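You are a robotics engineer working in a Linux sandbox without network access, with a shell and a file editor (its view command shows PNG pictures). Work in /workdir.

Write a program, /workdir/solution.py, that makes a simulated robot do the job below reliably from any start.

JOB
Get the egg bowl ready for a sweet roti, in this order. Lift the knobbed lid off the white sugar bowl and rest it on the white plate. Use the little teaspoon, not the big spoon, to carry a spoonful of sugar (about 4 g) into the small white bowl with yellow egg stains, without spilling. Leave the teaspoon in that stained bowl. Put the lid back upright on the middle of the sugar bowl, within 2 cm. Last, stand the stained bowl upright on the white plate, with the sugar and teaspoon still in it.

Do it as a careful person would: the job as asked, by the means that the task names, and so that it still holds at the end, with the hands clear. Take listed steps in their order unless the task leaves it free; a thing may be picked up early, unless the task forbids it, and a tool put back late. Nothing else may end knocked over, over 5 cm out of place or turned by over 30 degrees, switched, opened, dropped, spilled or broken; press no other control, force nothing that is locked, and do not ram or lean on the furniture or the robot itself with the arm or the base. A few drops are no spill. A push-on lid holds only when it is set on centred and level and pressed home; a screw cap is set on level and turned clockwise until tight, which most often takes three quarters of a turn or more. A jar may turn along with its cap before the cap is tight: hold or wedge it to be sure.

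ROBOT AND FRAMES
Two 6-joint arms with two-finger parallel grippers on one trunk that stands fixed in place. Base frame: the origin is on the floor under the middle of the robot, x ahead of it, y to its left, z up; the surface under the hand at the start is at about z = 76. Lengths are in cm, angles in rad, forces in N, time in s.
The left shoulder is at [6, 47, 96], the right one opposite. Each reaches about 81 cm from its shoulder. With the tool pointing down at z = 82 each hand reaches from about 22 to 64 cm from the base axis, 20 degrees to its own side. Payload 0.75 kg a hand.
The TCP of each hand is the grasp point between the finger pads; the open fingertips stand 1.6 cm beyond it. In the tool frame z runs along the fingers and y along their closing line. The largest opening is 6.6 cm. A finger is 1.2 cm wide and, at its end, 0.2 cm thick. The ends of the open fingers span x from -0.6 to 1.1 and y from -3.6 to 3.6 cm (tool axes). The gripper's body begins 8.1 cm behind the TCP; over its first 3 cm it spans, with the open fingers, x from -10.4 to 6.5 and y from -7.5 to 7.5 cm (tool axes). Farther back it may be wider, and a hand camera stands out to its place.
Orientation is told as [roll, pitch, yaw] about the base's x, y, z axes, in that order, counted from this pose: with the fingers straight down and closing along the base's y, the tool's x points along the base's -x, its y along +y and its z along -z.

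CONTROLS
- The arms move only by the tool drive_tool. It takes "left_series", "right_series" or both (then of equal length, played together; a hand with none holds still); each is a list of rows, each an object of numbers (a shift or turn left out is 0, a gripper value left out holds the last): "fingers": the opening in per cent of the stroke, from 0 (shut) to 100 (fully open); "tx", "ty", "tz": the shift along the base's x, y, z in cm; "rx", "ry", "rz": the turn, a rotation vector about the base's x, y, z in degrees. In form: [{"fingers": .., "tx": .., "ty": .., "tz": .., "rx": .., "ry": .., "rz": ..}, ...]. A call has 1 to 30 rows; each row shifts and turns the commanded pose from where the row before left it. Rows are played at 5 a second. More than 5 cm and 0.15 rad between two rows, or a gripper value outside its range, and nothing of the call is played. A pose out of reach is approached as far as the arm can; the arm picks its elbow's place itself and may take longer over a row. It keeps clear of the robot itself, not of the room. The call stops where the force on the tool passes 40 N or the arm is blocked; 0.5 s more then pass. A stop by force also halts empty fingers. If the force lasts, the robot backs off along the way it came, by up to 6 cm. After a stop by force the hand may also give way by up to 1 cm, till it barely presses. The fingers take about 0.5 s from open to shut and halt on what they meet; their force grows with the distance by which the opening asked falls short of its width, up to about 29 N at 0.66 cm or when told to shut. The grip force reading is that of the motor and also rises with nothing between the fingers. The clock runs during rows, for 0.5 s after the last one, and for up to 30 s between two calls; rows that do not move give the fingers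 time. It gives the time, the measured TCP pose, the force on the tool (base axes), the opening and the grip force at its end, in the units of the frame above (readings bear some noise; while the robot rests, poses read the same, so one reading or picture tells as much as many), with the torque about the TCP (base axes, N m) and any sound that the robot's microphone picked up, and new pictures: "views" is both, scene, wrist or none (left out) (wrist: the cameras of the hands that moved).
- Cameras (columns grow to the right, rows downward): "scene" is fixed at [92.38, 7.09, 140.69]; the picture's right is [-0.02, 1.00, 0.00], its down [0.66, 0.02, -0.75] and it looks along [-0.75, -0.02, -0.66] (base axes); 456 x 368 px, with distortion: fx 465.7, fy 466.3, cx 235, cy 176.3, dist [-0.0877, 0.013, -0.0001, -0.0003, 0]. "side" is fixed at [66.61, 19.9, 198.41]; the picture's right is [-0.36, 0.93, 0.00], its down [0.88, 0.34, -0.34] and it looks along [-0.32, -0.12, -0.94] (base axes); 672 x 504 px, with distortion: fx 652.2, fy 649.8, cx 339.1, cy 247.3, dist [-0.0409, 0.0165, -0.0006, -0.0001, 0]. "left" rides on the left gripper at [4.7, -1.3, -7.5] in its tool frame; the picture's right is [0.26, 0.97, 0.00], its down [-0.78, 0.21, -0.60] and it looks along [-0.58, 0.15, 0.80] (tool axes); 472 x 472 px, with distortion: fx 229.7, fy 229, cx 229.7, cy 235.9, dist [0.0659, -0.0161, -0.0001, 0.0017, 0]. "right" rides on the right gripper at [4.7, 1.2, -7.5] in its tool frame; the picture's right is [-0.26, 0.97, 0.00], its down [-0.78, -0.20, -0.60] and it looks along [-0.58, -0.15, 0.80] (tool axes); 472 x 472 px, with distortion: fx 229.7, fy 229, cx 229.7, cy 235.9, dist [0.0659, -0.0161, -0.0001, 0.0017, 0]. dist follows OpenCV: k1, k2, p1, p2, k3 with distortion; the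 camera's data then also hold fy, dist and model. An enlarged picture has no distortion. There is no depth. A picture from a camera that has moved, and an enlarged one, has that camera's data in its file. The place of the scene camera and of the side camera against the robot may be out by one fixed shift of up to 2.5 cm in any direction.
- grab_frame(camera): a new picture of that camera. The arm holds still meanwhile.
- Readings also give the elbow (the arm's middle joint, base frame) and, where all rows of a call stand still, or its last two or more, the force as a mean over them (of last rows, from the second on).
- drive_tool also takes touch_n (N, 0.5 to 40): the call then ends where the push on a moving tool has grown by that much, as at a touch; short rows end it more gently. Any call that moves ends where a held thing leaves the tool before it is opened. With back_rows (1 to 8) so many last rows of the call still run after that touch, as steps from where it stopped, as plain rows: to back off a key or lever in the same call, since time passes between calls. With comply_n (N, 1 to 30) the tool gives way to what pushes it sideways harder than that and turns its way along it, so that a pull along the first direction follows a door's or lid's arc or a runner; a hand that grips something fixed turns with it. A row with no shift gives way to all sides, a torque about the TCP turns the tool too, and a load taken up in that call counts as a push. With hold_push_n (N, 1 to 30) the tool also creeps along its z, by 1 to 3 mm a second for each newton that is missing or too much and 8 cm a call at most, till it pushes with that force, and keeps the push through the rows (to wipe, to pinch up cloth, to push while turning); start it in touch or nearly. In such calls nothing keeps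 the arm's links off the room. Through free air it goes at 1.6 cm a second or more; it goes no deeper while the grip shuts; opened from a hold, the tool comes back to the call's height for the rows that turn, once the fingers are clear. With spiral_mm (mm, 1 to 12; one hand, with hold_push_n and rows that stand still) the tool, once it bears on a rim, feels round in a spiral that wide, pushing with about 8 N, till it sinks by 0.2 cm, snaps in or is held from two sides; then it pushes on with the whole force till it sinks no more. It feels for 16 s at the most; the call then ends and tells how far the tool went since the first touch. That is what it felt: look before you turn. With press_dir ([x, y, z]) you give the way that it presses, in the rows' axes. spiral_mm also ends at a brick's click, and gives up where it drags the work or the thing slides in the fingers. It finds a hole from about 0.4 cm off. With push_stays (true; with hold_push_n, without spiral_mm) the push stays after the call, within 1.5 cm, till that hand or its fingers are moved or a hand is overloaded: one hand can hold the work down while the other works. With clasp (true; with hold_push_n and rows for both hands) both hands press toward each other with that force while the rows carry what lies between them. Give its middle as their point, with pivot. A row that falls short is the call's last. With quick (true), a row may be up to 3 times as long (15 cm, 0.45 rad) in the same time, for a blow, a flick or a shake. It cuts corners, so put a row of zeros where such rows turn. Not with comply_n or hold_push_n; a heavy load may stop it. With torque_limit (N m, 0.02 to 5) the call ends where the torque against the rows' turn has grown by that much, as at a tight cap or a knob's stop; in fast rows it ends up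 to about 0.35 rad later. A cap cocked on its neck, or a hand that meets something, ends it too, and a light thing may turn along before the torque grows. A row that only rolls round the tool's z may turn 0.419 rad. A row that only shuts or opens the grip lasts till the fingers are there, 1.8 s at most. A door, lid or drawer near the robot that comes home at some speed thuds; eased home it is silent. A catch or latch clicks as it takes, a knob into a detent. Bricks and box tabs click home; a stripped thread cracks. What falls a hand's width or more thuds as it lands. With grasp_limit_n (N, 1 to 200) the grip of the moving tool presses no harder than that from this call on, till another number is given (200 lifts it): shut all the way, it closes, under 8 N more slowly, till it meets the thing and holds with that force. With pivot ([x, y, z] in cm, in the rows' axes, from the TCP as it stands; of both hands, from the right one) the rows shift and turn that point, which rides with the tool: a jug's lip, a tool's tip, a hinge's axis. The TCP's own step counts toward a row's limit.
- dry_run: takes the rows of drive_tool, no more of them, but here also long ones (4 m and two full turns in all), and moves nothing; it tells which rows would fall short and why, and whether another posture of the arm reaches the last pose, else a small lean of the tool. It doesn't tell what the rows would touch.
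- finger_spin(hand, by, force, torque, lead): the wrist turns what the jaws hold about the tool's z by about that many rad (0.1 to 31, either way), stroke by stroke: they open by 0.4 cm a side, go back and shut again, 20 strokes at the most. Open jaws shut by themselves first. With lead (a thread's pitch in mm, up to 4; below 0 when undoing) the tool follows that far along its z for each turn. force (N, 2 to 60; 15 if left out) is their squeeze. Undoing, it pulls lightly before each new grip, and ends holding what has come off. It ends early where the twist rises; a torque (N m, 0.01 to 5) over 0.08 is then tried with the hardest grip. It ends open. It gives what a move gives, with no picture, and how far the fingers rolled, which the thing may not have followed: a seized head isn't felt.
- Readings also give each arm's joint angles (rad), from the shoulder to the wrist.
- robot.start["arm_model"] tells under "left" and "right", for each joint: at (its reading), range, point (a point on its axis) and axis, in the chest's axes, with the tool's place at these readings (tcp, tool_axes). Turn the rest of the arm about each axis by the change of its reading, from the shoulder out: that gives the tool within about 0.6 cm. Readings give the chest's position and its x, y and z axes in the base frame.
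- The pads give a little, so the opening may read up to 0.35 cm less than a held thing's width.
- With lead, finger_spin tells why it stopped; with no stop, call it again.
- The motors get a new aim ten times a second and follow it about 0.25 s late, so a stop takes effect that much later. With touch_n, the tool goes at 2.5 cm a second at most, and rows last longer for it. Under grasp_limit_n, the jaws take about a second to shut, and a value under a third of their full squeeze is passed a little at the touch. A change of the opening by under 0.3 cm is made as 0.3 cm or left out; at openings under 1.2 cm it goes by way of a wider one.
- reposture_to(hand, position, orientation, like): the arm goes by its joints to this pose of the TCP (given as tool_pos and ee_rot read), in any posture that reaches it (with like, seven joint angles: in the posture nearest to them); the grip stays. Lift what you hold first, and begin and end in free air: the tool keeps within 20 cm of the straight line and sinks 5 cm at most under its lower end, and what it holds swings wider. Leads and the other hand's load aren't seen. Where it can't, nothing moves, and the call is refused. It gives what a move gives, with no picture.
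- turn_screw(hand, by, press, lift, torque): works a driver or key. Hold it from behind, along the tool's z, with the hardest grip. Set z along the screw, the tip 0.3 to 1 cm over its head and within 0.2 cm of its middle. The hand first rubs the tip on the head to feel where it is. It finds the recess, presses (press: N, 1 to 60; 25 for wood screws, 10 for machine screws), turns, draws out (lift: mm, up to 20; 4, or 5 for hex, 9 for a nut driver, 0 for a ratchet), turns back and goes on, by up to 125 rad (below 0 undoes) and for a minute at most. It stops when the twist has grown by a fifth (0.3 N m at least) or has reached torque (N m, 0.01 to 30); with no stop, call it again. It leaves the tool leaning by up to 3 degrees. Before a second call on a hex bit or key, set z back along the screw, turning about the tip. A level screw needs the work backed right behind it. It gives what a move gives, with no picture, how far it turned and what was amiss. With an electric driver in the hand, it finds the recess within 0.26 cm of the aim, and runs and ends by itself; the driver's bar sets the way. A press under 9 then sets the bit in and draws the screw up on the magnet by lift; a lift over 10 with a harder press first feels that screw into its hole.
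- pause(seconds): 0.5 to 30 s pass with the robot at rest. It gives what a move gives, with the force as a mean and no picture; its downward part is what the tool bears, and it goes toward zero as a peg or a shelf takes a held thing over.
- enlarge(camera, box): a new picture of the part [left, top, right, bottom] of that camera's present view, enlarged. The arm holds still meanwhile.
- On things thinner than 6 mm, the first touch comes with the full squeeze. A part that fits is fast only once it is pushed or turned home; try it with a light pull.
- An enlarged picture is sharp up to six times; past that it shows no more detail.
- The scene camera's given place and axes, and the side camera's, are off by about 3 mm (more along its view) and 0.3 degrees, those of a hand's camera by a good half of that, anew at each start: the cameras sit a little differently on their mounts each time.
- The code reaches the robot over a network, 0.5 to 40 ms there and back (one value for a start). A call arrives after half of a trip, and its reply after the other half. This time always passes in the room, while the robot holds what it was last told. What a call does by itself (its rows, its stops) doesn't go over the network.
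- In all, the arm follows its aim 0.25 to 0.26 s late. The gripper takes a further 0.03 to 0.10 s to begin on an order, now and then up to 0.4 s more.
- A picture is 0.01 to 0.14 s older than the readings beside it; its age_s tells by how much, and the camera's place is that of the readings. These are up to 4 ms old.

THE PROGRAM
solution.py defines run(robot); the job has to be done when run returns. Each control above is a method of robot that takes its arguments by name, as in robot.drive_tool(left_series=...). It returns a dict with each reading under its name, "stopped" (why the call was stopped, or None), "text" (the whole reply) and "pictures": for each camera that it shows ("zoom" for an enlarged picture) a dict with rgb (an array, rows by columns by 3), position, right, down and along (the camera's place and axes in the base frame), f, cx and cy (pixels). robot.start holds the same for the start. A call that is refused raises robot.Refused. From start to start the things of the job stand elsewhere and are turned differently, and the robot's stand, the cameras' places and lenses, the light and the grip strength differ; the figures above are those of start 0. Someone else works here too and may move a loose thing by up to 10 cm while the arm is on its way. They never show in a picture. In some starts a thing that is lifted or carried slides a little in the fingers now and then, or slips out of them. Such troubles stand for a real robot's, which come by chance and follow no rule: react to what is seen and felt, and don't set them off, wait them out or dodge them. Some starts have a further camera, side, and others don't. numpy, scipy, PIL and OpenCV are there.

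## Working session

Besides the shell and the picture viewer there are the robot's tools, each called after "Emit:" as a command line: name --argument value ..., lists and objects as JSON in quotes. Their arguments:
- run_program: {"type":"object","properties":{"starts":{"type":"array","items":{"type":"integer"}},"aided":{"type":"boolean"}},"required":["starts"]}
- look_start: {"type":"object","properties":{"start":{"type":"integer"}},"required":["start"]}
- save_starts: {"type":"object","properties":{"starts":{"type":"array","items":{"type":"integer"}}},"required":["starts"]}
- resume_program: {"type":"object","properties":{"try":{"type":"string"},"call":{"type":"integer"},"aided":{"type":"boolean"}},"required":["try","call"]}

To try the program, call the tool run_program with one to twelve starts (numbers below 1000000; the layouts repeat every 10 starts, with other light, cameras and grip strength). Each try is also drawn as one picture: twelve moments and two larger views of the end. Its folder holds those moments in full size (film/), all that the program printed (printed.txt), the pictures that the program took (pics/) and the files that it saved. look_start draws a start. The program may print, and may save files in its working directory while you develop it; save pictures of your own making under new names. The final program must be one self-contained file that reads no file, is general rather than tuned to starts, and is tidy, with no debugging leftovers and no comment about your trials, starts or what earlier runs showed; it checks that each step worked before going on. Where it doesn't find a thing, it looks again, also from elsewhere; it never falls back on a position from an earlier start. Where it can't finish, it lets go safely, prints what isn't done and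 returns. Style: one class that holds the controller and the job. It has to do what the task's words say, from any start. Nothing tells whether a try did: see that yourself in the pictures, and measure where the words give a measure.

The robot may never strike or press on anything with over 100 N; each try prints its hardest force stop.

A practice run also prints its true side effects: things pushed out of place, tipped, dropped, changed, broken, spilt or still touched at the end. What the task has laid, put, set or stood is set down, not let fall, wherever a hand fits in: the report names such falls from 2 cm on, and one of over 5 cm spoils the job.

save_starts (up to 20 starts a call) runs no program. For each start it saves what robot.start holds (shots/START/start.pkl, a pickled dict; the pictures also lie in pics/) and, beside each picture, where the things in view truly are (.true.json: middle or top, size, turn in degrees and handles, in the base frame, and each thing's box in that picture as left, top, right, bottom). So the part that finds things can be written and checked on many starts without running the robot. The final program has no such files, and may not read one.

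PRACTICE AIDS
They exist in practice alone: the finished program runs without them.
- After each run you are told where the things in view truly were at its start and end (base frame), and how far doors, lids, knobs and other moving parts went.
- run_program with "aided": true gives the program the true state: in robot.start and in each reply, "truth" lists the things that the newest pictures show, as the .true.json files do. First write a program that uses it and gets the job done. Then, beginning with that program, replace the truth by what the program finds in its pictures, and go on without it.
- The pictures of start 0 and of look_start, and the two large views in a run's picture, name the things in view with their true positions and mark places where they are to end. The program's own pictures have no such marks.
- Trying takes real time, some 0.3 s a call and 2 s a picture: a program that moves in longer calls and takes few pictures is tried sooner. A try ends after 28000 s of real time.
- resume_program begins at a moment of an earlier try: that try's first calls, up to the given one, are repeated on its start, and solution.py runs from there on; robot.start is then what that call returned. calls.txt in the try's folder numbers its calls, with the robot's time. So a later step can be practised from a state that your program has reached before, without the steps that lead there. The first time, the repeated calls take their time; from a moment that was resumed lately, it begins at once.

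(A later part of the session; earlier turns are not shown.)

View /workdir/pics/a.png

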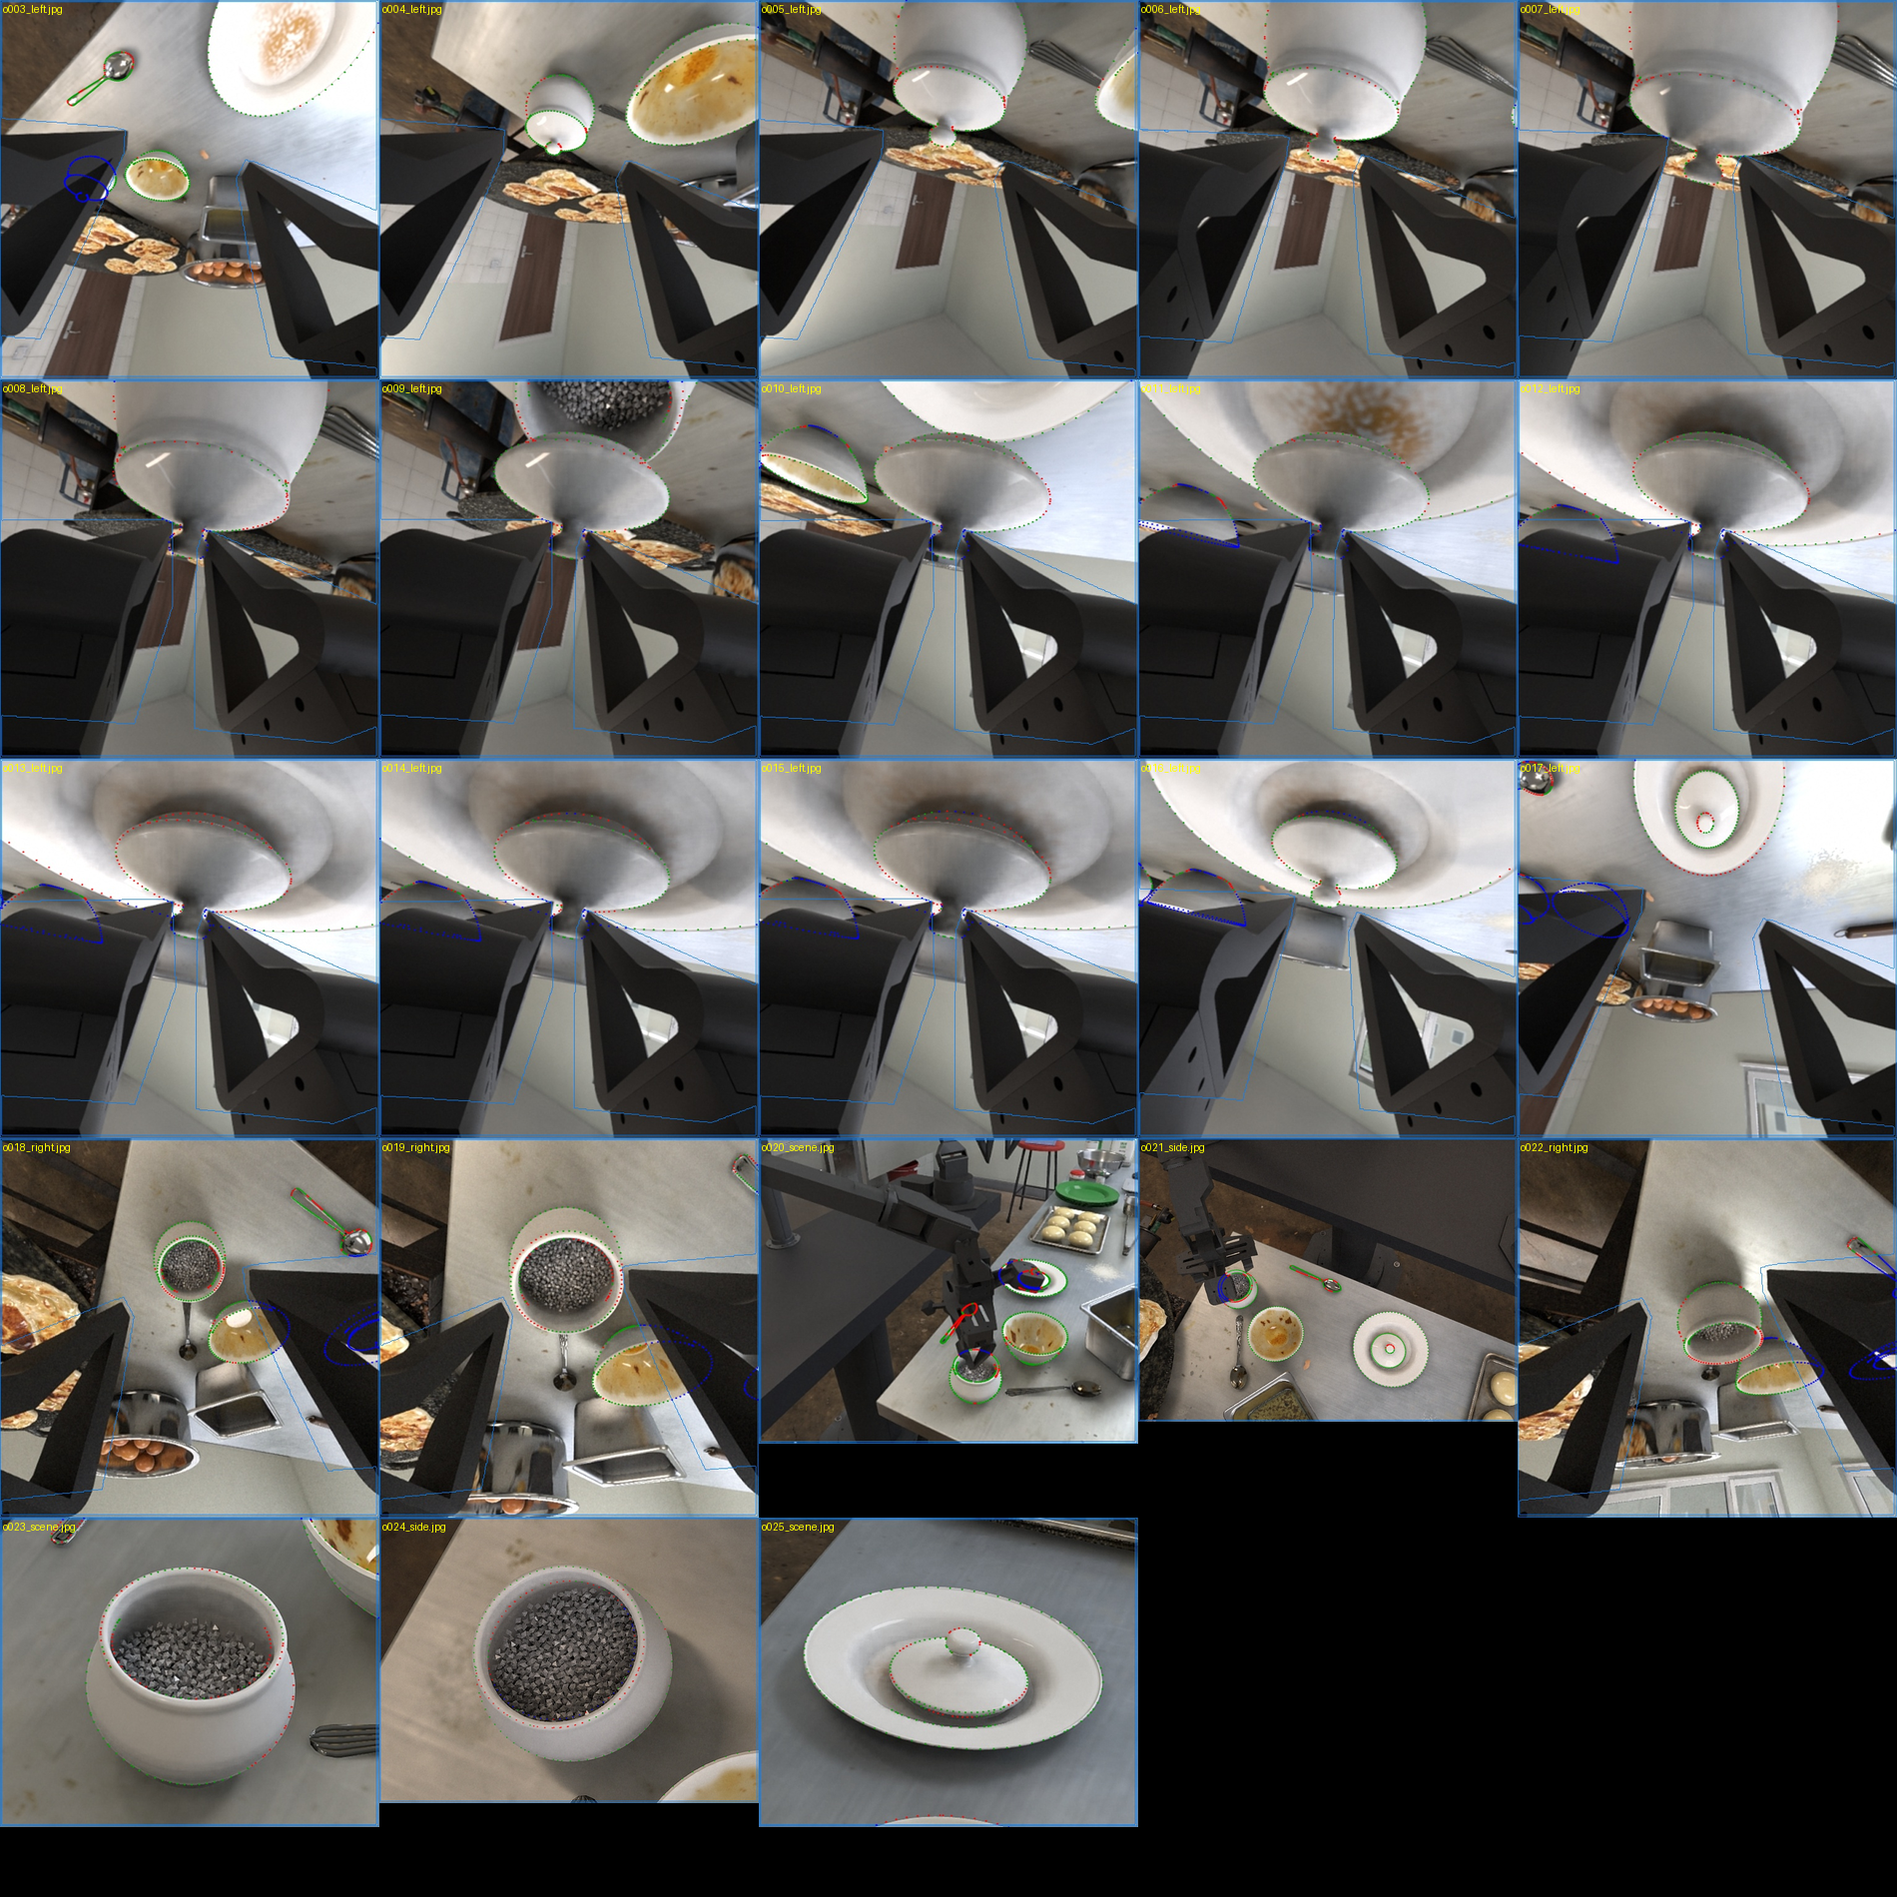

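```bash
cd /workdir && ls && wc -l core.py dev.py solution.py && cat core.py
```

```text
__pycache__
an1.py
an2.py
core.py
dev.py
fing.py
fitf.py
fith.py
fitm.py
fitp.py
fitq.py
hand.pkl
lib.py
lm.sh
models.py
mont.py
pics
runs
shots
solution.py
spoonviews.pkl
start0
tab.py
views.pkl
vis.py
  578 core.py
   44 dev.py
   44 solution.py
  666 total
"""Sugar for a sweet roti: lid to the plate, a spoonful into the egg bowl, lid back, bowl to the plate.

Lengths are in cm, angles in rad, poses are 4 x 4 matrices in the base frame.
"""
from types import SimpleNamespace

import cv2
import numpy as np
from scipy.spatial.transform import Rotation

TABLE = 76.0
HANDS = ("left", "right")
JOINTS = [0, 1, 3, 4, 5, 6]
MIRROR = {"right": np.ones(6), "left": np.array([-1.0, 1, 1, -1, 1, -1])}
DOWN = np.diag([-1.0, 1, -1, 1])

# Cross-sections (radius, height) of the round things; the lid's is drawn as it sits on the pot.
PROFILES = {
    "pot": [(0, 0), (2.5, 0), (2.7, .21), (3.42, .93), (4.22, 2.15), (4.5, 3.13), (4.33, 4.44), (3.68, 5.61),
            (3.66, 5.96), (3.8, 6.3), (3.8, 6.5), (3.45, 6.5), (3.3, 6), (3.4, 5.5), (4, 4.4), (4.2, 3.2),
            (3.9, 2), (3, 1), (2, .6), (0, .6)],
    "lid": [(0, 6.3), (2.9, 6.3), (3, 5.8), (3.2, 5.8), (3.2, 6.5), (3.81, 6.54), (3.91, 6.72), (3.77, 6.79),
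            (2.5, 7.35), (1, 7.7), (.56, 7.86), (.51, 8.16), (.83, 8.45), (1, 8.77), (.82, 9.34), (.31, 9.4),
            (0, 9.4)],
    "bowl": [(0, 0), (2.62, 0), (2.8, .31), (3.71, 1.2), (4.82, 2.66), (5.61, 4.48), (6.09, 5.93), (5.99, 6.1),
             (5.8, 6.1), (5.62, 5.76), (5.14, 4.42), (4.4, 2.7), (3.3, 1.4), (2.3, .9), (0, .9)],
    "plate": [(0, 0), (4.6, 0), (4.8, .2), (6, 1.1), (8.2, 1.7), (8.5, 1.99), (8.4, 2), (8, 1.97), (5.98, 1.54),
              (5.37, 1.15), (4.67, .54), (4, .45), (0, .45)],
}
# The teaspoon as it lies on the table, from the handle's end to the tip: (along, half width, height).
SPOON = np.array([(-7, 0, .12), (-6.92, .25, .12), (-6.7, .42, .13), (-6.3, .47, .15), (-5, .45, .3),
                  (-3.5, .4, .5), (-2, .34, .72), (-.5, .28, .95), (1, .2, 1.18), (1.9, .18, 1.27),
                  (2.35, .3, 1.1), (2.6, .7, .98), (3.1, 1.12, .9), (3.8, 1.38, .86), (4.5, 1.42, .86),
                  (5.3, 1.3, .9), (6, 1.05, .96), (6.6, .65, 1.03), (6.92, .27, 1.08), (7, 0, 1.1)])

# Six entries of the estimated state for each of these.
SLOTS = {name: slice(6 * i, 6 * i + 6) for i, name in enumerate(
    ("left", "right", "left play", "right play", "scene", "side", "pot", "lid", "bowl", "plate", "spoon"))}
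JOINT_OFFSET = np.radians([.8, 1.3, 1.8, 3, 3, 3])
JOINT_PLAY = np.radians([.1, .12, .2, .5, .4, .4])
FIXED_CAMERA = np.array([1.5, 1.5, 1.8, .005, .005, .005])

# A joint rests this far behind its command, whichever way it went, and sags by so much besides.
JOINT_LAG = np.array([2, 16, 9, 2.5, 5, 2.5]) / 1000
JOINT_SAG = np.array([0, 14, 5, 0, 3, 0]) / 1000


def shift(x=0.0, y=0.0, z=0.0):
    pose = np.eye(4)
    pose[:3, 3] = x, y, z
    return pose


def turn(x=0.0, y=0.0, z=0.0):
    pose = np.eye(4)
    pose[:3, :3] = cv2.Rodrigues(np.array([x, y, z], float))[0]
    return pose


def nudge(vector):
    return shift(*vector[:3]) @ turn(*vector[3:])


def inverse(pose):
    return np.linalg.inv(pose)


def apply(pose, points):
    return np.asarray(points, float) @ pose[:3, :3].T + pose[:3, 3]


def rotation_between(a, b):
    """The rotation vector, in base axes, that turns pose a into pose b."""
    return Rotation.from_matrix(b[:3, :3] @ a[:3, :3].T).as_rotvec()


def blend(a, b, part):
    pose = turn(*(part * rotation_between(a, b))) @ a
    pose[:3, 3] = a[:3, 3] + part * (b[:3, 3] - a[:3, 3])
    return pose


def wrap(angle):
    return (angle + np.pi) % (2 * np.pi) - np.pi


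def bearing(vector):
    return float(np.arctan2(vector[1], vector[0]))


def unit(vectors):
    return vectors / (np.linalg.norm(vectors, axis=-1, keepdims=True) + 1e-12)


def tool_pose(point, heading, tilt, spin=0.0):
    """Fingers down, leaning by tilt so that they point toward heading, then spun about their own axis."""
    return shift(*point) @ turn(z=heading) @ turn(y=-tilt) @ turn(z=spin) @ DOWN


def rounded(profile):
    points = np.array(profile, float)
    for _ in range(2):
        cut = np.stack([.75 * points[:-1] + .25 * points[1:], .25 * points[:-1] + .75 * points[1:]], 1)
        points = np.vstack([points[:1], cut.reshape(-1, 2), points[-1:]])
    return points


def round_shape(profile):
    points = rounded(profile)
    along = unit(np.gradient(points, axis=0))
    solid = np.zeros((300, 300), np.uint8)
    cv2.fillPoly(solid, [np.round((points * 25 + [0, 10]) * 16).astype(np.int32)], 1, shift=4)
    return SimpleNamespace(section=np.c_[points, along[:, 1], -along[:, 0]],
                           solid=cv2.erode(solid, np.ones((3, 3), np.uint8)) > 0)


def inside(shape, points):
    radius = np.minimum(np.hypot(points[..., 0], points[..., 1]) * 25 + .5, 299).astype(int)
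    return shape.solid[np.clip(points[..., 2] * 25 + 10.5, 0, 299).astype(int), radius]


def round_outline(shape, eye):
    """Points and normals of a round thing where its surface turns away from the eye."""
    angles = np.linspace(0, 2 * np.pi, 73)
    section = shape.section
    facing = (section[:, 2:3] * (np.hypot(*eye[:2]) * np.cos(angles) - section[:, :1])
              + section[:, 3:] * (eye[2] - section[:, 1:2]))
    i, j = np.nonzero(facing[:-1, :-1] * facing[1:, :-1] < 0)
    part = (facing[i, j] / (facing[i, j] - facing[i + 1, j]))[:, None]
    k, m = np.nonzero(facing[:, :-1] * facing[:, 1:] < 0)
    cut = np.vstack([section[i] * (1 - part) + section[i + 1] * part, section[k]])
    angle = bearing(eye) + np.r_[angles[j], angles[m] + angles[1] * facing[k, m] / (facing[k, m] - facing[k, m + 1])]
    out = np.c_[np.cos(angle), np.sin(angle)]
    points, normals = np.c_[out * cut[:, :1], cut[:, 1]], np.c_[out * cut[:, 2:3], cut[:, 3]]
    keep = np.unique(np.round(points / .3), axis=0, return_index=True)[1]
    return points[keep], normals[keep]


def spoon_outline():
    loop = np.vstack([SPOON, SPOON[-2::-1] * [1, -1, 1]])
    way = np.r_[0, np.cumsum(np.linalg.norm(np.diff(loop, axis=0), axis=1))]
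    points = np.stack([np.interp(np.arange(0, way[-1], .22), way, column) for column in loop.T], 1)
    along = np.roll(points, -1, 0) - np.roll(points, 1, 0)
    return points, unit(np.c_[-along[:, 1], along[:, 0], np.zeros(len(points))])


def project(view, points):
    """Pixels of points given in the camera's frame."""
    flat = points[..., :2] / np.maximum(points[..., 2:], .3)
    square = np.minimum((flat * flat).sum(-1, keepdims=True), 2.6)
    k1, k2, p1, p2 = view.dist[:4]
    gain = 1 + square * (k1 + square * k2) + 2 * p1 * flat[..., 1:] + 2 * p2 * flat[..., :1]
    return (flat * gain + square * [p2, p1]) * view.focal + view.centre


def sample(image, pixels):
    """Values of an image at pixels of any shape; zero outside it."""
    flat = np.asarray(pixels, np.float32).reshape(-1, 2)
    grid = np.vstack([flat, np.zeros((-len(flat) % 1024, 2), np.float32)]).reshape(-1, 1024, 2)
    values = cv2.remap(image, grid, None, cv2.INTER_LINEAR)
    return values.reshape((-1,) + image.shape[2:])[:len(flat)].reshape(pixels.shape[:-1] + image.shape[2:])


def edge_field(image, blur):
    """Edge directions as doubled angles, of about unit length on a clean edge whatever its contrast."""
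    smooth = cv2.GaussianBlur(image, (0, 0), blur)
    gx, gy = cv2.Sobel(smooth, -1, 1, 0) / 8, cv2.Sobel(smooth, -1, 0, 1) / 8
    xx, yy, xy = (gx * gx).mean(2), (gy * gy).mean(2), (gx * gy).mean(2)
    power = xx + yy
    scale = .7 * power + np.minimum(cv2.GaussianBlur(power, (0, 0), 2.5 * blur), 2 * power) + 1 / blur ** 2
    return np.dstack([(xx - yy) / scale, 2 * xy / scale])


def doubled(normals):
    return np.stack([normals[..., 0] ** 2 - normals[..., 1] ** 2, 2 * normals[..., 0] * normals[..., 1]], -1)


class SweetRoti:
    """The controller of both arms, the estimate of where things are, and the job."""

    def __init__(self, robot):
        self.robot = robot
        self.now = robot.start
        self.arms = {hand: self.measure_arm(hand) for hand in HANDS}
        self.shapes = {name: round_shape(profile) for name, profile in PROFILES.items()}
        self.things = {}
        self.mean = np.zeros(6 * len(SLOTS))
        self.cov = np.eye(len(self.mean)) * 1e-8
        for hand in HANDS:
            self.forget(hand, JOINT_OFFSET)
            self.forget(hand + " play", JOINT_PLAY)
        for camera in ("scene", "side"):
            self.forget(camera, FIXED_CAMERA)

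    # ------------------------------------------------------------------ kinematics

    def measure_arm(self, hand):
        model = self.now["arm_model"][hand]
        shoulder, elbow, wrist = np.array(model["point"])[[1, 3, 5]]
        upper = elbow - shoulder
        return SimpleNamespace(
            shoulder=shoulder + self.now["chest position"], limits=np.array(model["range"])[JOINTS],
            upper=np.linalg.norm(upper), fore=np.linalg.norm(wrist - elbow),
            hand=np.linalg.norm(model["tcp"] - wrist),
            crook=np.arctan2(upper[:2] @ [model["axis"][1][1], -model["axis"][1][0]], upper[2]) - model["at"][1],
            command=None, way=np.zeros(6), sag=JOINT_SAG.copy(), seen_at=None)

    def forward(self, hand, joints):
        arm, q = self.arms[hand], joints * MIRROR[hand]
        return (shift(*arm.shoulder) @ turn(z=q[0]) @ turn(y=q[1] + arm.crook) @ shift(z=arm.upper)
                @ turn(y=q[2] - arm.crook) @ shift(z=arm.fore)
                @ turn(z=q[3]) @ turn(y=q[4]) @ turn(z=q[5]) @ shift(z=arm.hand))

    def solve(self, hand, pose, near=None):
        """Joint angles for a pose, elbow up; None where the arm is too short."""
        arm = self.arms[hand]
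        wrist = pose[:3, 3] - arm.hand * pose[:3, 2] - arm.shoulder
        span = np.linalg.norm(wrist)
        if not 12 < span < arm.upper + arm.fore:
            return None
        bend = np.arccos((span ** 2 - arm.upper ** 2 - arm.fore ** 2) / (2 * arm.upper * arm.fore))
        lean = (np.arctan2(np.hypot(*wrist[:2]), wrist[2])
                - np.arctan2(arm.fore * np.sin(bend), arm.upper + arm.fore * np.cos(bend)))
        rest = turn(y=-lean - bend) @ turn(z=-bearing(wrist)) @ pose
        a, b, c = rest[:3, 2]
        roll = .5 * np.arctan2(2 * a * b, a * a - b * b + 4e-4)
        if near is not None and abs(roll - near[3] * MIRROR[hand][3]) > np.pi / 2:
            roll -= np.pi * np.sign(roll - near[3] * MIRROR[hand][3])
        pitch = np.arctan2(a * np.cos(roll) + b * np.sin(roll), c)
        spin = bearing((turn(y=-pitch) @ turn(z=-roll) @ rest)[:, 0])
        return np.array([bearing(wrist), lean - arm.crook, bend + arm.crook, roll, pitch, spin]) * MIRROR[hand]

    def offsets(self, hand, state=None):
        state = self.mean if state is None else state
        return state[SLOTS[hand]] + state[SLOTS[hand + " play"]]

    def room(self, hand, joints):
        """How far true joint angles are from the joints' stops and from a stretched arm."""
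        if joints is None:
            return -1.0
        arm, read = self.arms[hand], joints - self.offsets(hand)
        return min((read - arm.limits[:, 0]).min(), (arm.limits[:, 1] - read).min(),
                   min(joints[2], read[2]) - arm.crook - .25)

    def read_joints(self, hand, reading=None):
        return np.array((reading or self.now)[hand + "_joint angles"])[JOINTS]

    def read_pose(self, hand, reading=None):
        reading = reading or self.now
        roll, pitch, yaw = reading[hand + "_ee_rot"]
        return shift(*reading[hand + "_tool_pos"]) @ turn(z=yaw) @ turn(y=pitch) @ turn(x=roll) @ DOWN

    def joints(self, hand):
        return self.read_joints(hand) + self.offsets(hand)

    def tool(self, hand, reading=None, state=None):
        """Where the hand truly is."""
        return self.forward(hand, self.read_joints(hand, reading) + self.offsets(hand, state))

    def heading(self, hand, point):
        return bearing(point - self.arms[hand].shoulder)

    def outward(self, hand, point, tilt, spin=0.0):
        """The pose at a point with the fingers leaning away from the shoulder."""
        return tool_pose(point, self.heading(hand, point), tilt, spin)

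    # ------------------------------------------------------------------ motion

    def anchor(self, hand):
        """Give the arm an absolute command where it stands, so that relative rows can be counted from it."""
        arm = self.arms[hand]
        arm.command = self.read_joints(hand) - arm.sag
        arm.way = np.zeros(6)
        pose = self.forward(hand, arm.command)
        self.now = self.robot.reposture_to(
            hand=hand, position=pose[:3, 3].tolist(), like=np.insert(arm.command, 2, 0).tolist(),
            orientation=Rotation.from_matrix((pose @ DOWN)[:3, :3]).as_euler("xyz").tolist())

    def play(self, hand, commands, fingers=None):
        """Send joint commands as rows. Returns why the call was stopped, if it was."""
        arm = self.arms[hand]
        rows, before = [], self.forward(hand, arm.command)
        for command in commands:
            pose = self.forward(hand, command)
            step = np.r_[pose[:3, 3] - before[:3, 3], np.degrees(rotation_between(before, pose))]
            parts = int(np.ceil(max(np.linalg.norm(step[:3]) / 4.8, np.linalg.norm(step[3:]) / 8.3, 1)))
            rows += [dict(zip(("tx", "ty", "tz", "rx", "ry", "rz"), (step / parts).tolist())) for _ in range(parts)]
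            before = pose
        if fingers is not None:
            rows[0]["fingers"] = fingers
        arm.command = commands[-1]
        for first in range(0, len(rows), 30):
            self.now = self.robot.drive_tool(**{hand + "_series": rows[first:first + 30]})
            if self.now["stopped"]:
                reason = self.now["stopped"]
                self.anchor(hand)
                return reason
        return None

    def follow(self, hand, keys, speed=2.5, fingers=None):
        """Go through true joint angles at up to `speed` cm a row, easing in and out and leading each joint's lag."""
        arm = self.arms[hand]
        if arm.command is None:
            self.anchor(hand)
        start = self.read_joints(hand)
        keys = np.vstack([start, np.array(keys) - self.offsets(hand)])
        way = np.r_[0, np.cumsum(np.linalg.norm(np.diff(keys, axis=0) * [55, 50, 35, 20, 24, 16], axis=1) + 1e-6)]
        count = int(np.ceil(1.5 * way[-1] / speed)) + 1
        calls = int(np.ceil(count / 28))
        part = np.arange(1, count // calls + 1) / (count // calls)
        for call in range(calls):
            along = way[-1] * (call + part * part * (3 - 2 * part)) / calls
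            path = np.stack([np.interp(along, way, column) for column in keys.T], 1)
            commands, turning = [], start.copy()
            for i, point in enumerate(path):
                ahead = path[min(i + 1, len(path) - 1)]
                moves = np.abs(ahead - turning) > .0015
                arm.way = np.where(moves, np.sign(ahead - turning), arm.way)
                turning = np.where(moves, ahead, turning)
                commands.append(point - arm.sag + arm.way * JOINT_LAG)
            stopped = self.play(hand, commands, fingers)
            if stopped:
                return stopped
            start = path[-1]
        return None

    def learn_sag(self, hand, before):
        arm, read = self.arms[hand], self.read_joints(hand)
        moved = (read - before) * arm.way > .0015
        sag = np.clip(read - arm.command + arm.way * JOINT_LAG, JOINT_SAG - .025, JOINT_SAG + .025)
        arm.sag = np.where(moved, sag, arm.sag)

    def settle(self, hand, goal, within):
        """Trim the command joint by joint until the hand is within so many cm of the true joint angles."""
        arm = self.arms[hand]
        for _ in range(5):
            before = self.read_joints(hand)
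            error = goal - self.offsets(hand) - before
            a, b = self.tool(hand), self.forward(hand, goal)
            if np.linalg.norm(a[:3, 3] - b[:3, 3]) < within and np.linalg.norm(rotation_between(a, b)) < within / 10:
                break
            trim = np.abs(error) * [55, 55, 35, 15, 20, 8] > .45 * within
            back = np.sign(error) != arm.way
            step = error + back * (np.sign(error) - arm.way) * JOINT_LAG * .85
            arm.way = np.where(trim, np.sign(error), arm.way)
            goal_command = arm.command + trim * step
            stopped = self.play(hand, [goal_command - .3 * trim * error, goal_command])
            if stopped:
                return stopped
            self.learn_sag(hand, before)
        return None

    def go(self, hand, keys, speed=2.5, within=None, fingers=None, free=True):
        before = self.read_joints(hand)
        stopped = self.follow(hand, keys, speed, fingers)
        if not stopped and free:
            self.learn_sag(hand, before)
        return stopped or (within and self.settle(hand, keys[-1], within))

    def track(self, hand, poses, near=None):
        """Joint angles along straight lines through poses; None if the arm cannot follow them."""
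        keys = [self.solve(hand, poses[0], near)]
        for a, b in zip(poses, poses[1:]):
            count = int(max(np.linalg.norm(b[:3, 3] - a[:3, 3]), np.linalg.norm(rotation_between(a, b)) / .08)) + 1
            for i in range(1, count + 1):
                if keys[-1] is None:
                    return None
                keys.append(self.solve(hand, blend(a, b, i / count), keys[-1]))
        if keys[-1] is None or np.abs(np.diff(keys, axis=0)).max(initial=0) > .6:
            return None
        return keys

    def grip(self, hand, opening, rows=3):
        self.now = self.robot.drive_tool(**{hand + "_series": [{"fingers": 100 * opening / 6.6}] * rows})
        return self.now[hand + "_gripper_width"]

    # ------------------------------------------------------------------ estimate

    def forget(self, name, spread):
        slot = SLOTS[name]
        self.mean[slot] = 0
        self.cov[slot, :] = self.cov[:, slot] = 0
        self.cov[slot, slot] = np.diag(np.square(spread) + 1e-8)

    def put(self, name, pose, spread, holder=None):
        """Believe a thing to be at a pose, give or take `spread` in its own axes, riding with its holder."""
        local = inverse(self.frame(holder)) @ pose
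        self.things[name] = SimpleNamespace(holder=holder, pose=local)
        self.forget(name, spread)

    def frame(self, name, reading=None, state=None):
        """The pose of a hand or a thing."""
        state = self.mean if state is None else state
        if name is None:
            return np.eye(4)
        if name in HANDS:
            return self.tool(name, reading, state)
        thing = self.things[name]
        return self.frame(thing.holder, reading, state) @ thing.pose @ nudge(state[SLOTS[name]])

    def where(self, name, point=(0, 0, 0)):
        return apply(self.frame(name), point)

    def slots(self, name):
        """The entries of the state that the pose of a camera, hand or thing depends on."""
        if name is None:
            return set()
        own = set(range(SLOTS[name].start, SLOTS[name].stop))
        if name in HANDS:
            return own | self.slots(name + " play")
        return own | (self.slots(self.things[name].holder) if name in self.things else set())

    def view(self, camera, picture):
        placed = np.eye(4)
        u, _, v = np.linalg.svd(np.c_[picture["right"], picture["down"], picture["along"]])
        placed[:3, :3], placed[:3, 3] = u @ v, picture["position"]
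        image = np.asarray(picture["rgb"], np.float32)
        view = SimpleNamespace(
            camera=camera, reading=self.now, image=image, smooth=cv2.GaussianBlur(image, (0, 0), 1.0),
            placed=inverse(self.read_pose(camera)) @ placed if camera in HANDS else placed,
            focal=np.array([picture["f"], picture.get("fy", picture["f"])]),
            centre=np.array([picture["cx"], picture["cy"]]), dist=np.array(picture.get("dist", np.zeros(5))),
            clear=np.zeros(image.shape[:2], np.float32))
        view.clear[3:-3, 3:-3] = 1
        if camera in HANDS:
            self.mask_fingers(view)
            self.loosen_play(camera)
        view.edges = edge_field(image, 1.0)
        view.wide_edges = edge_field(image, 1.8) * view.clear[..., None]
        return view

    def mask_fingers(self, view):
        half = view.reading[view.camera + "_gripper_width"] / 2
        for side in (-1, 1):
            corners = [(x, side * (half + y), z) for z, xs, ys in (
                (1.65, (-.35, .95), (-.05, .5)), (-3, (-1.5, 2.2), (-.05, 2.4)), (-5.8, (-2, 2.9), (-.05, 4.5)))
                for x in xs for y in ys]
            pixels = project(view, apply(inverse(view.placed), corners))
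            cv2.fillConvexPoly(view.clear, cv2.convexHull(np.round(pixels).astype(np.int32)), 0)

    def loosen_play(self, hand):
        """What was learnt about the joints' play holds only near the posture in which it was seen."""
        arm, slot, joints = self.arms[hand], SLOTS[hand + " play"], self.read_joints(hand)
        keep = 0.0 if arm.seen_at is None else .97 * np.exp(-np.linalg.norm(joints - arm.seen_at) / 1.5)
        arm.seen_at = joints
        self.mean[slot] *= keep
        self.cov[slot, :] *= keep
        self.cov[:, slot] *= keep
        self.cov[slot, slot] += np.diag((1 - keep ** 2) * JOINT_PLAY ** 2)

    def eye(self, view, state=None):
        state = self.mean if state is None else state
        if view.camera in HANDS:
            return self.tool(view.camera, view.reading, state) @ view.placed
        error = state[SLOTS[view.camera]]
        return shift(*error[:3]) @ view.placed @ turn(*error[3:])

    def pixels(self, view, points):
        return project(view, apply(inverse(self.eye(view)), points))

    def outline(self, view, names, state, slope=True):
        """The unhidden outlines of things in a view, and how they move with the state."""
        eye = self.eye(view, state)
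        poses = {name: self.frame(name, view.reading, state) for name in self.things}
        parts = []
        for index, name in enumerate(names):
            seen = inverse(eye) @ poses[name]
            points, normals = (spoon_outline() if name == "spoon"
                               else round_outline(self.shapes[name], inverse(seen)[:3, 3]))
            world = apply(poses[name], points)
            rays = world[:, None] + unit(eye[:3, 3] - world)[:, None] * np.linspace(.3, 4.4, 60)[:, None] ** 2
            keep = apply(seen, points)[:, 2] > 2
            for other in poses.keys() & self.shapes.keys():
                keep &= ~inside(self.shapes[other], apply(inverse(poses[other]), rays)).any(1)
            points, normals = points[keep], normals[keep]
            moves = np.zeros((len(points), 3, len(state)))
            for i in (self.slots(name) | self.slots(view.camera)) if slope else ():
                tried = state.copy()
                tried[i] += 1e-4
                moved = inverse(self.eye(view, tried)) @ self.frame(name, view.reading, tried)
                moves[:, :, i] = apply((moved - seen) / 1e-4, points)
            parts.append((apply(seen, points), normals @ seen[:3, :3].T, moves, np.full(len(points), index)))
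        points, normals, moves, owner = (np.concatenate(part) for part in zip(*parts))
        pixels = project(view, points)
        lens = np.stack([(project(view, points + 1e-3 * axis) - pixels) / 1e-3 for axis in np.eye(3)], -1)
        across = unit(np.einsum("nij,nj->ni", lens, normals))
        return SimpleNamespace(points=points, moves=moves, owner=owner, pixels=pixels, across=across,
                               slope=np.einsum("ni,nij,njk->nk", across, lens, moves),
                               white=np.array([name != "spoon" for name in names])[owner])

    def find_edges(self, view, line, reach):
        """For each outline point: the way to the best edge across it, that edge's worth, and whether it is in sight."""
        steps = np.arange(-reach - .5, reach + .51, .5)
        comb = line.pixels[:, None] + line.across[:, None] * steps[:, None]
        along = (line.across[:, ::-1] * [1, -1])[:, None]
        colours = sum(sample(view.smooth, comb + k * along) for k in (-1.5, 0, 1.5)) / 3
        rise = np.linalg.norm(colours[:, 2:] - colours[:, :-2], axis=2)
        agree = (sample(view.edges, comb[:, 1:-1]) * doubled(line.across)[:, None]).sum(2)
        peak = (rise[:, 1:-1] >= rise[:, 2:]) & (rise[:, 1:-1] > rise[:, :-2])
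        worth = peak * np.clip(agree[:, 1:-1] / .6, 0, 1) * (sample(view.clear, comb[:, 2:-2]) > .99)
        best = (worth * rise[:, 1:-1] ** .3 * np.exp(-.5 * (steps[2:-2] / reach) ** 2)).argmax(1)
        rows = np.arange(len(best))
        a, b, c = (rise[rows, best + k] for k in range(3))
        gap = steps[best + 2] + .5 * np.clip(.5 * (a - c) / (a - 2 * b + c - 1e-6), -1, 1)
        dark = sample(view.smooth, line.pixels - 2.5 * line.across).max(1) < 70
        sight = (sample(view.clear, line.pixels) > .99) & ~(dark & line.white)
        return gap, worth[rows, best] * sight, sight

    def guesses(self, view, names, root):
        """A few states, out of all that are likely, at which the outlines lie best on the picture's edges."""
        line = self.outline(view, names, self.mean)
        size = np.array(view.clear.shape[::-1])
        near = np.nonzero((np.abs(line.pixels - size / 2) < size / 2 + 40).all(1))[0]
        if len(near) < 12:
            return []
        random = np.random.default_rng(0)
        near = random.permutation(near)[:160]
        _, sway, axes = np.linalg.svd(line.slope[near] @ root / np.sqrt(len(near)), full_matrices=False)
        count = int((sway > .5).sum())
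        if sway[0] < 1:
            return [self.mean]
        sway, axes = sway[:count], root @ axes[:count].T
        moves = (line.moves[near] @ axes).reshape(-1, count).astype(np.float32)
        wanted = doubled(line.across[near])
        tries = random.normal(size=(int(np.clip(60 * np.prod(np.maximum(sway / 1.5, 1)), 400, 8000)), count)) * 1.2
        for step in (4, 3, 2, 1.4, 1, .7):
            points = line.points[near] + (tries.astype(np.float32) @ moves.T).reshape(len(tries), -1, 3)
            score = (sample(view.wide_edges, project(view, points)) * wanted).sum((1, 2)) - .5 * (tries ** 2).sum(1)
            leaders = []
            for i in np.argsort(-score)[:600]:
                if len(leaders) < 12 and all(np.linalg.norm((tries[i] - k) * sway) > max(step, 2.5) for k in leaders):
                    leaders.append(tries[i])
            noise = random.normal(size=(len(leaders) * 60, count)) * np.minimum(.6, step / sway / np.sqrt(count / 2))
            tries = np.vstack([leaders, np.repeat(leaders, 60, 0) + noise])
        return [self.mean + axes @ leader for leader in leaders[:3]]

    def refine(self, view, names, state, root):
        """Draw the outlines onto the picture's edges, starting from a state."""
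        z = np.linalg.solve(root, state - self.mean)
        for reach in (4, 3, 2):
            line = self.outline(view, names, self.mean + root @ z)
            gap, worth, sight = self.find_edges(view, line, reach)
            slope, begin = line.slope @ root, z
            for _ in range(4):
                miss = gap - slope @ (z - begin)
                weight = worth / (1 + (miss / (.3 * reach)) ** 2) / 2.0 ** 2
                sure = slope.T @ (slope * weight[:, None]) + np.eye(len(z))
                z = z + np.linalg.solve(sure, slope.T @ (weight * miss) - z)
        hit = worth * np.exp(-.5 * ((gap - slope @ (z - begin)) / 1.0) ** 2)
        total = np.bincount(line.owner, minlength=len(names))
        seen = np.bincount(line.owner, sight, len(names))
        hits = np.bincount(line.owner, hit, len(names))
        return SimpleNamespace(state=self.mean + root @ z, cov=root @ np.linalg.solve(sure, root.T),
                               score=hit.sum() - .3 * sight.sum() - z @ z, strain=float(np.sqrt(z @ z)),
                               sight=dict(zip(names, seen / np.maximum(total, 1))), points=dict(zip(names, seen)),
                               match=dict(zip(names, hits / np.maximum(seen, 1))))

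    def fit(self, view, names):
        """The best agreement of the estimate with a picture; None if the things are out of its view."""
        root = np.linalg.cholesky(self.cov + 1e-10 * np.eye(len(self.mean)))
        fits = [self.refine(view, names, state, root) for state in self.guesses(view, names, root)]
        return max(fits, key=lambda fit: fit.score, default=None)

    def accept(self, fit):
        self.mean, self.cov = fit.state, (fit.cov + fit.cov.T) / 2

    def picture(self, camera):
        return self.view(camera, self.robot.grab_frame(camera=camera)["pictures"][camera])

    def close_up(self, whole, point, radius):
        """An enlarged picture of a fixed camera round a point; None if the point is out of its view."""
        seen = apply(inverse(self.eye(whole)), point)
        middle, half = project(whole, seen), radius * whole.focal[0] / max(seen[2], 1)
        size = np.array(whole.clear.shape[::-1])
        if not ((middle > 0) & (middle < size)).all():
            return None
        box = np.r_[np.maximum(middle - half, 0), np.minimum(middle + half, size)].astype(int).tolist()
        return self.view(whole.camera, self.robot.enlarge(camera=whole.camera, box=box)["pictures"]["zoom"])
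```

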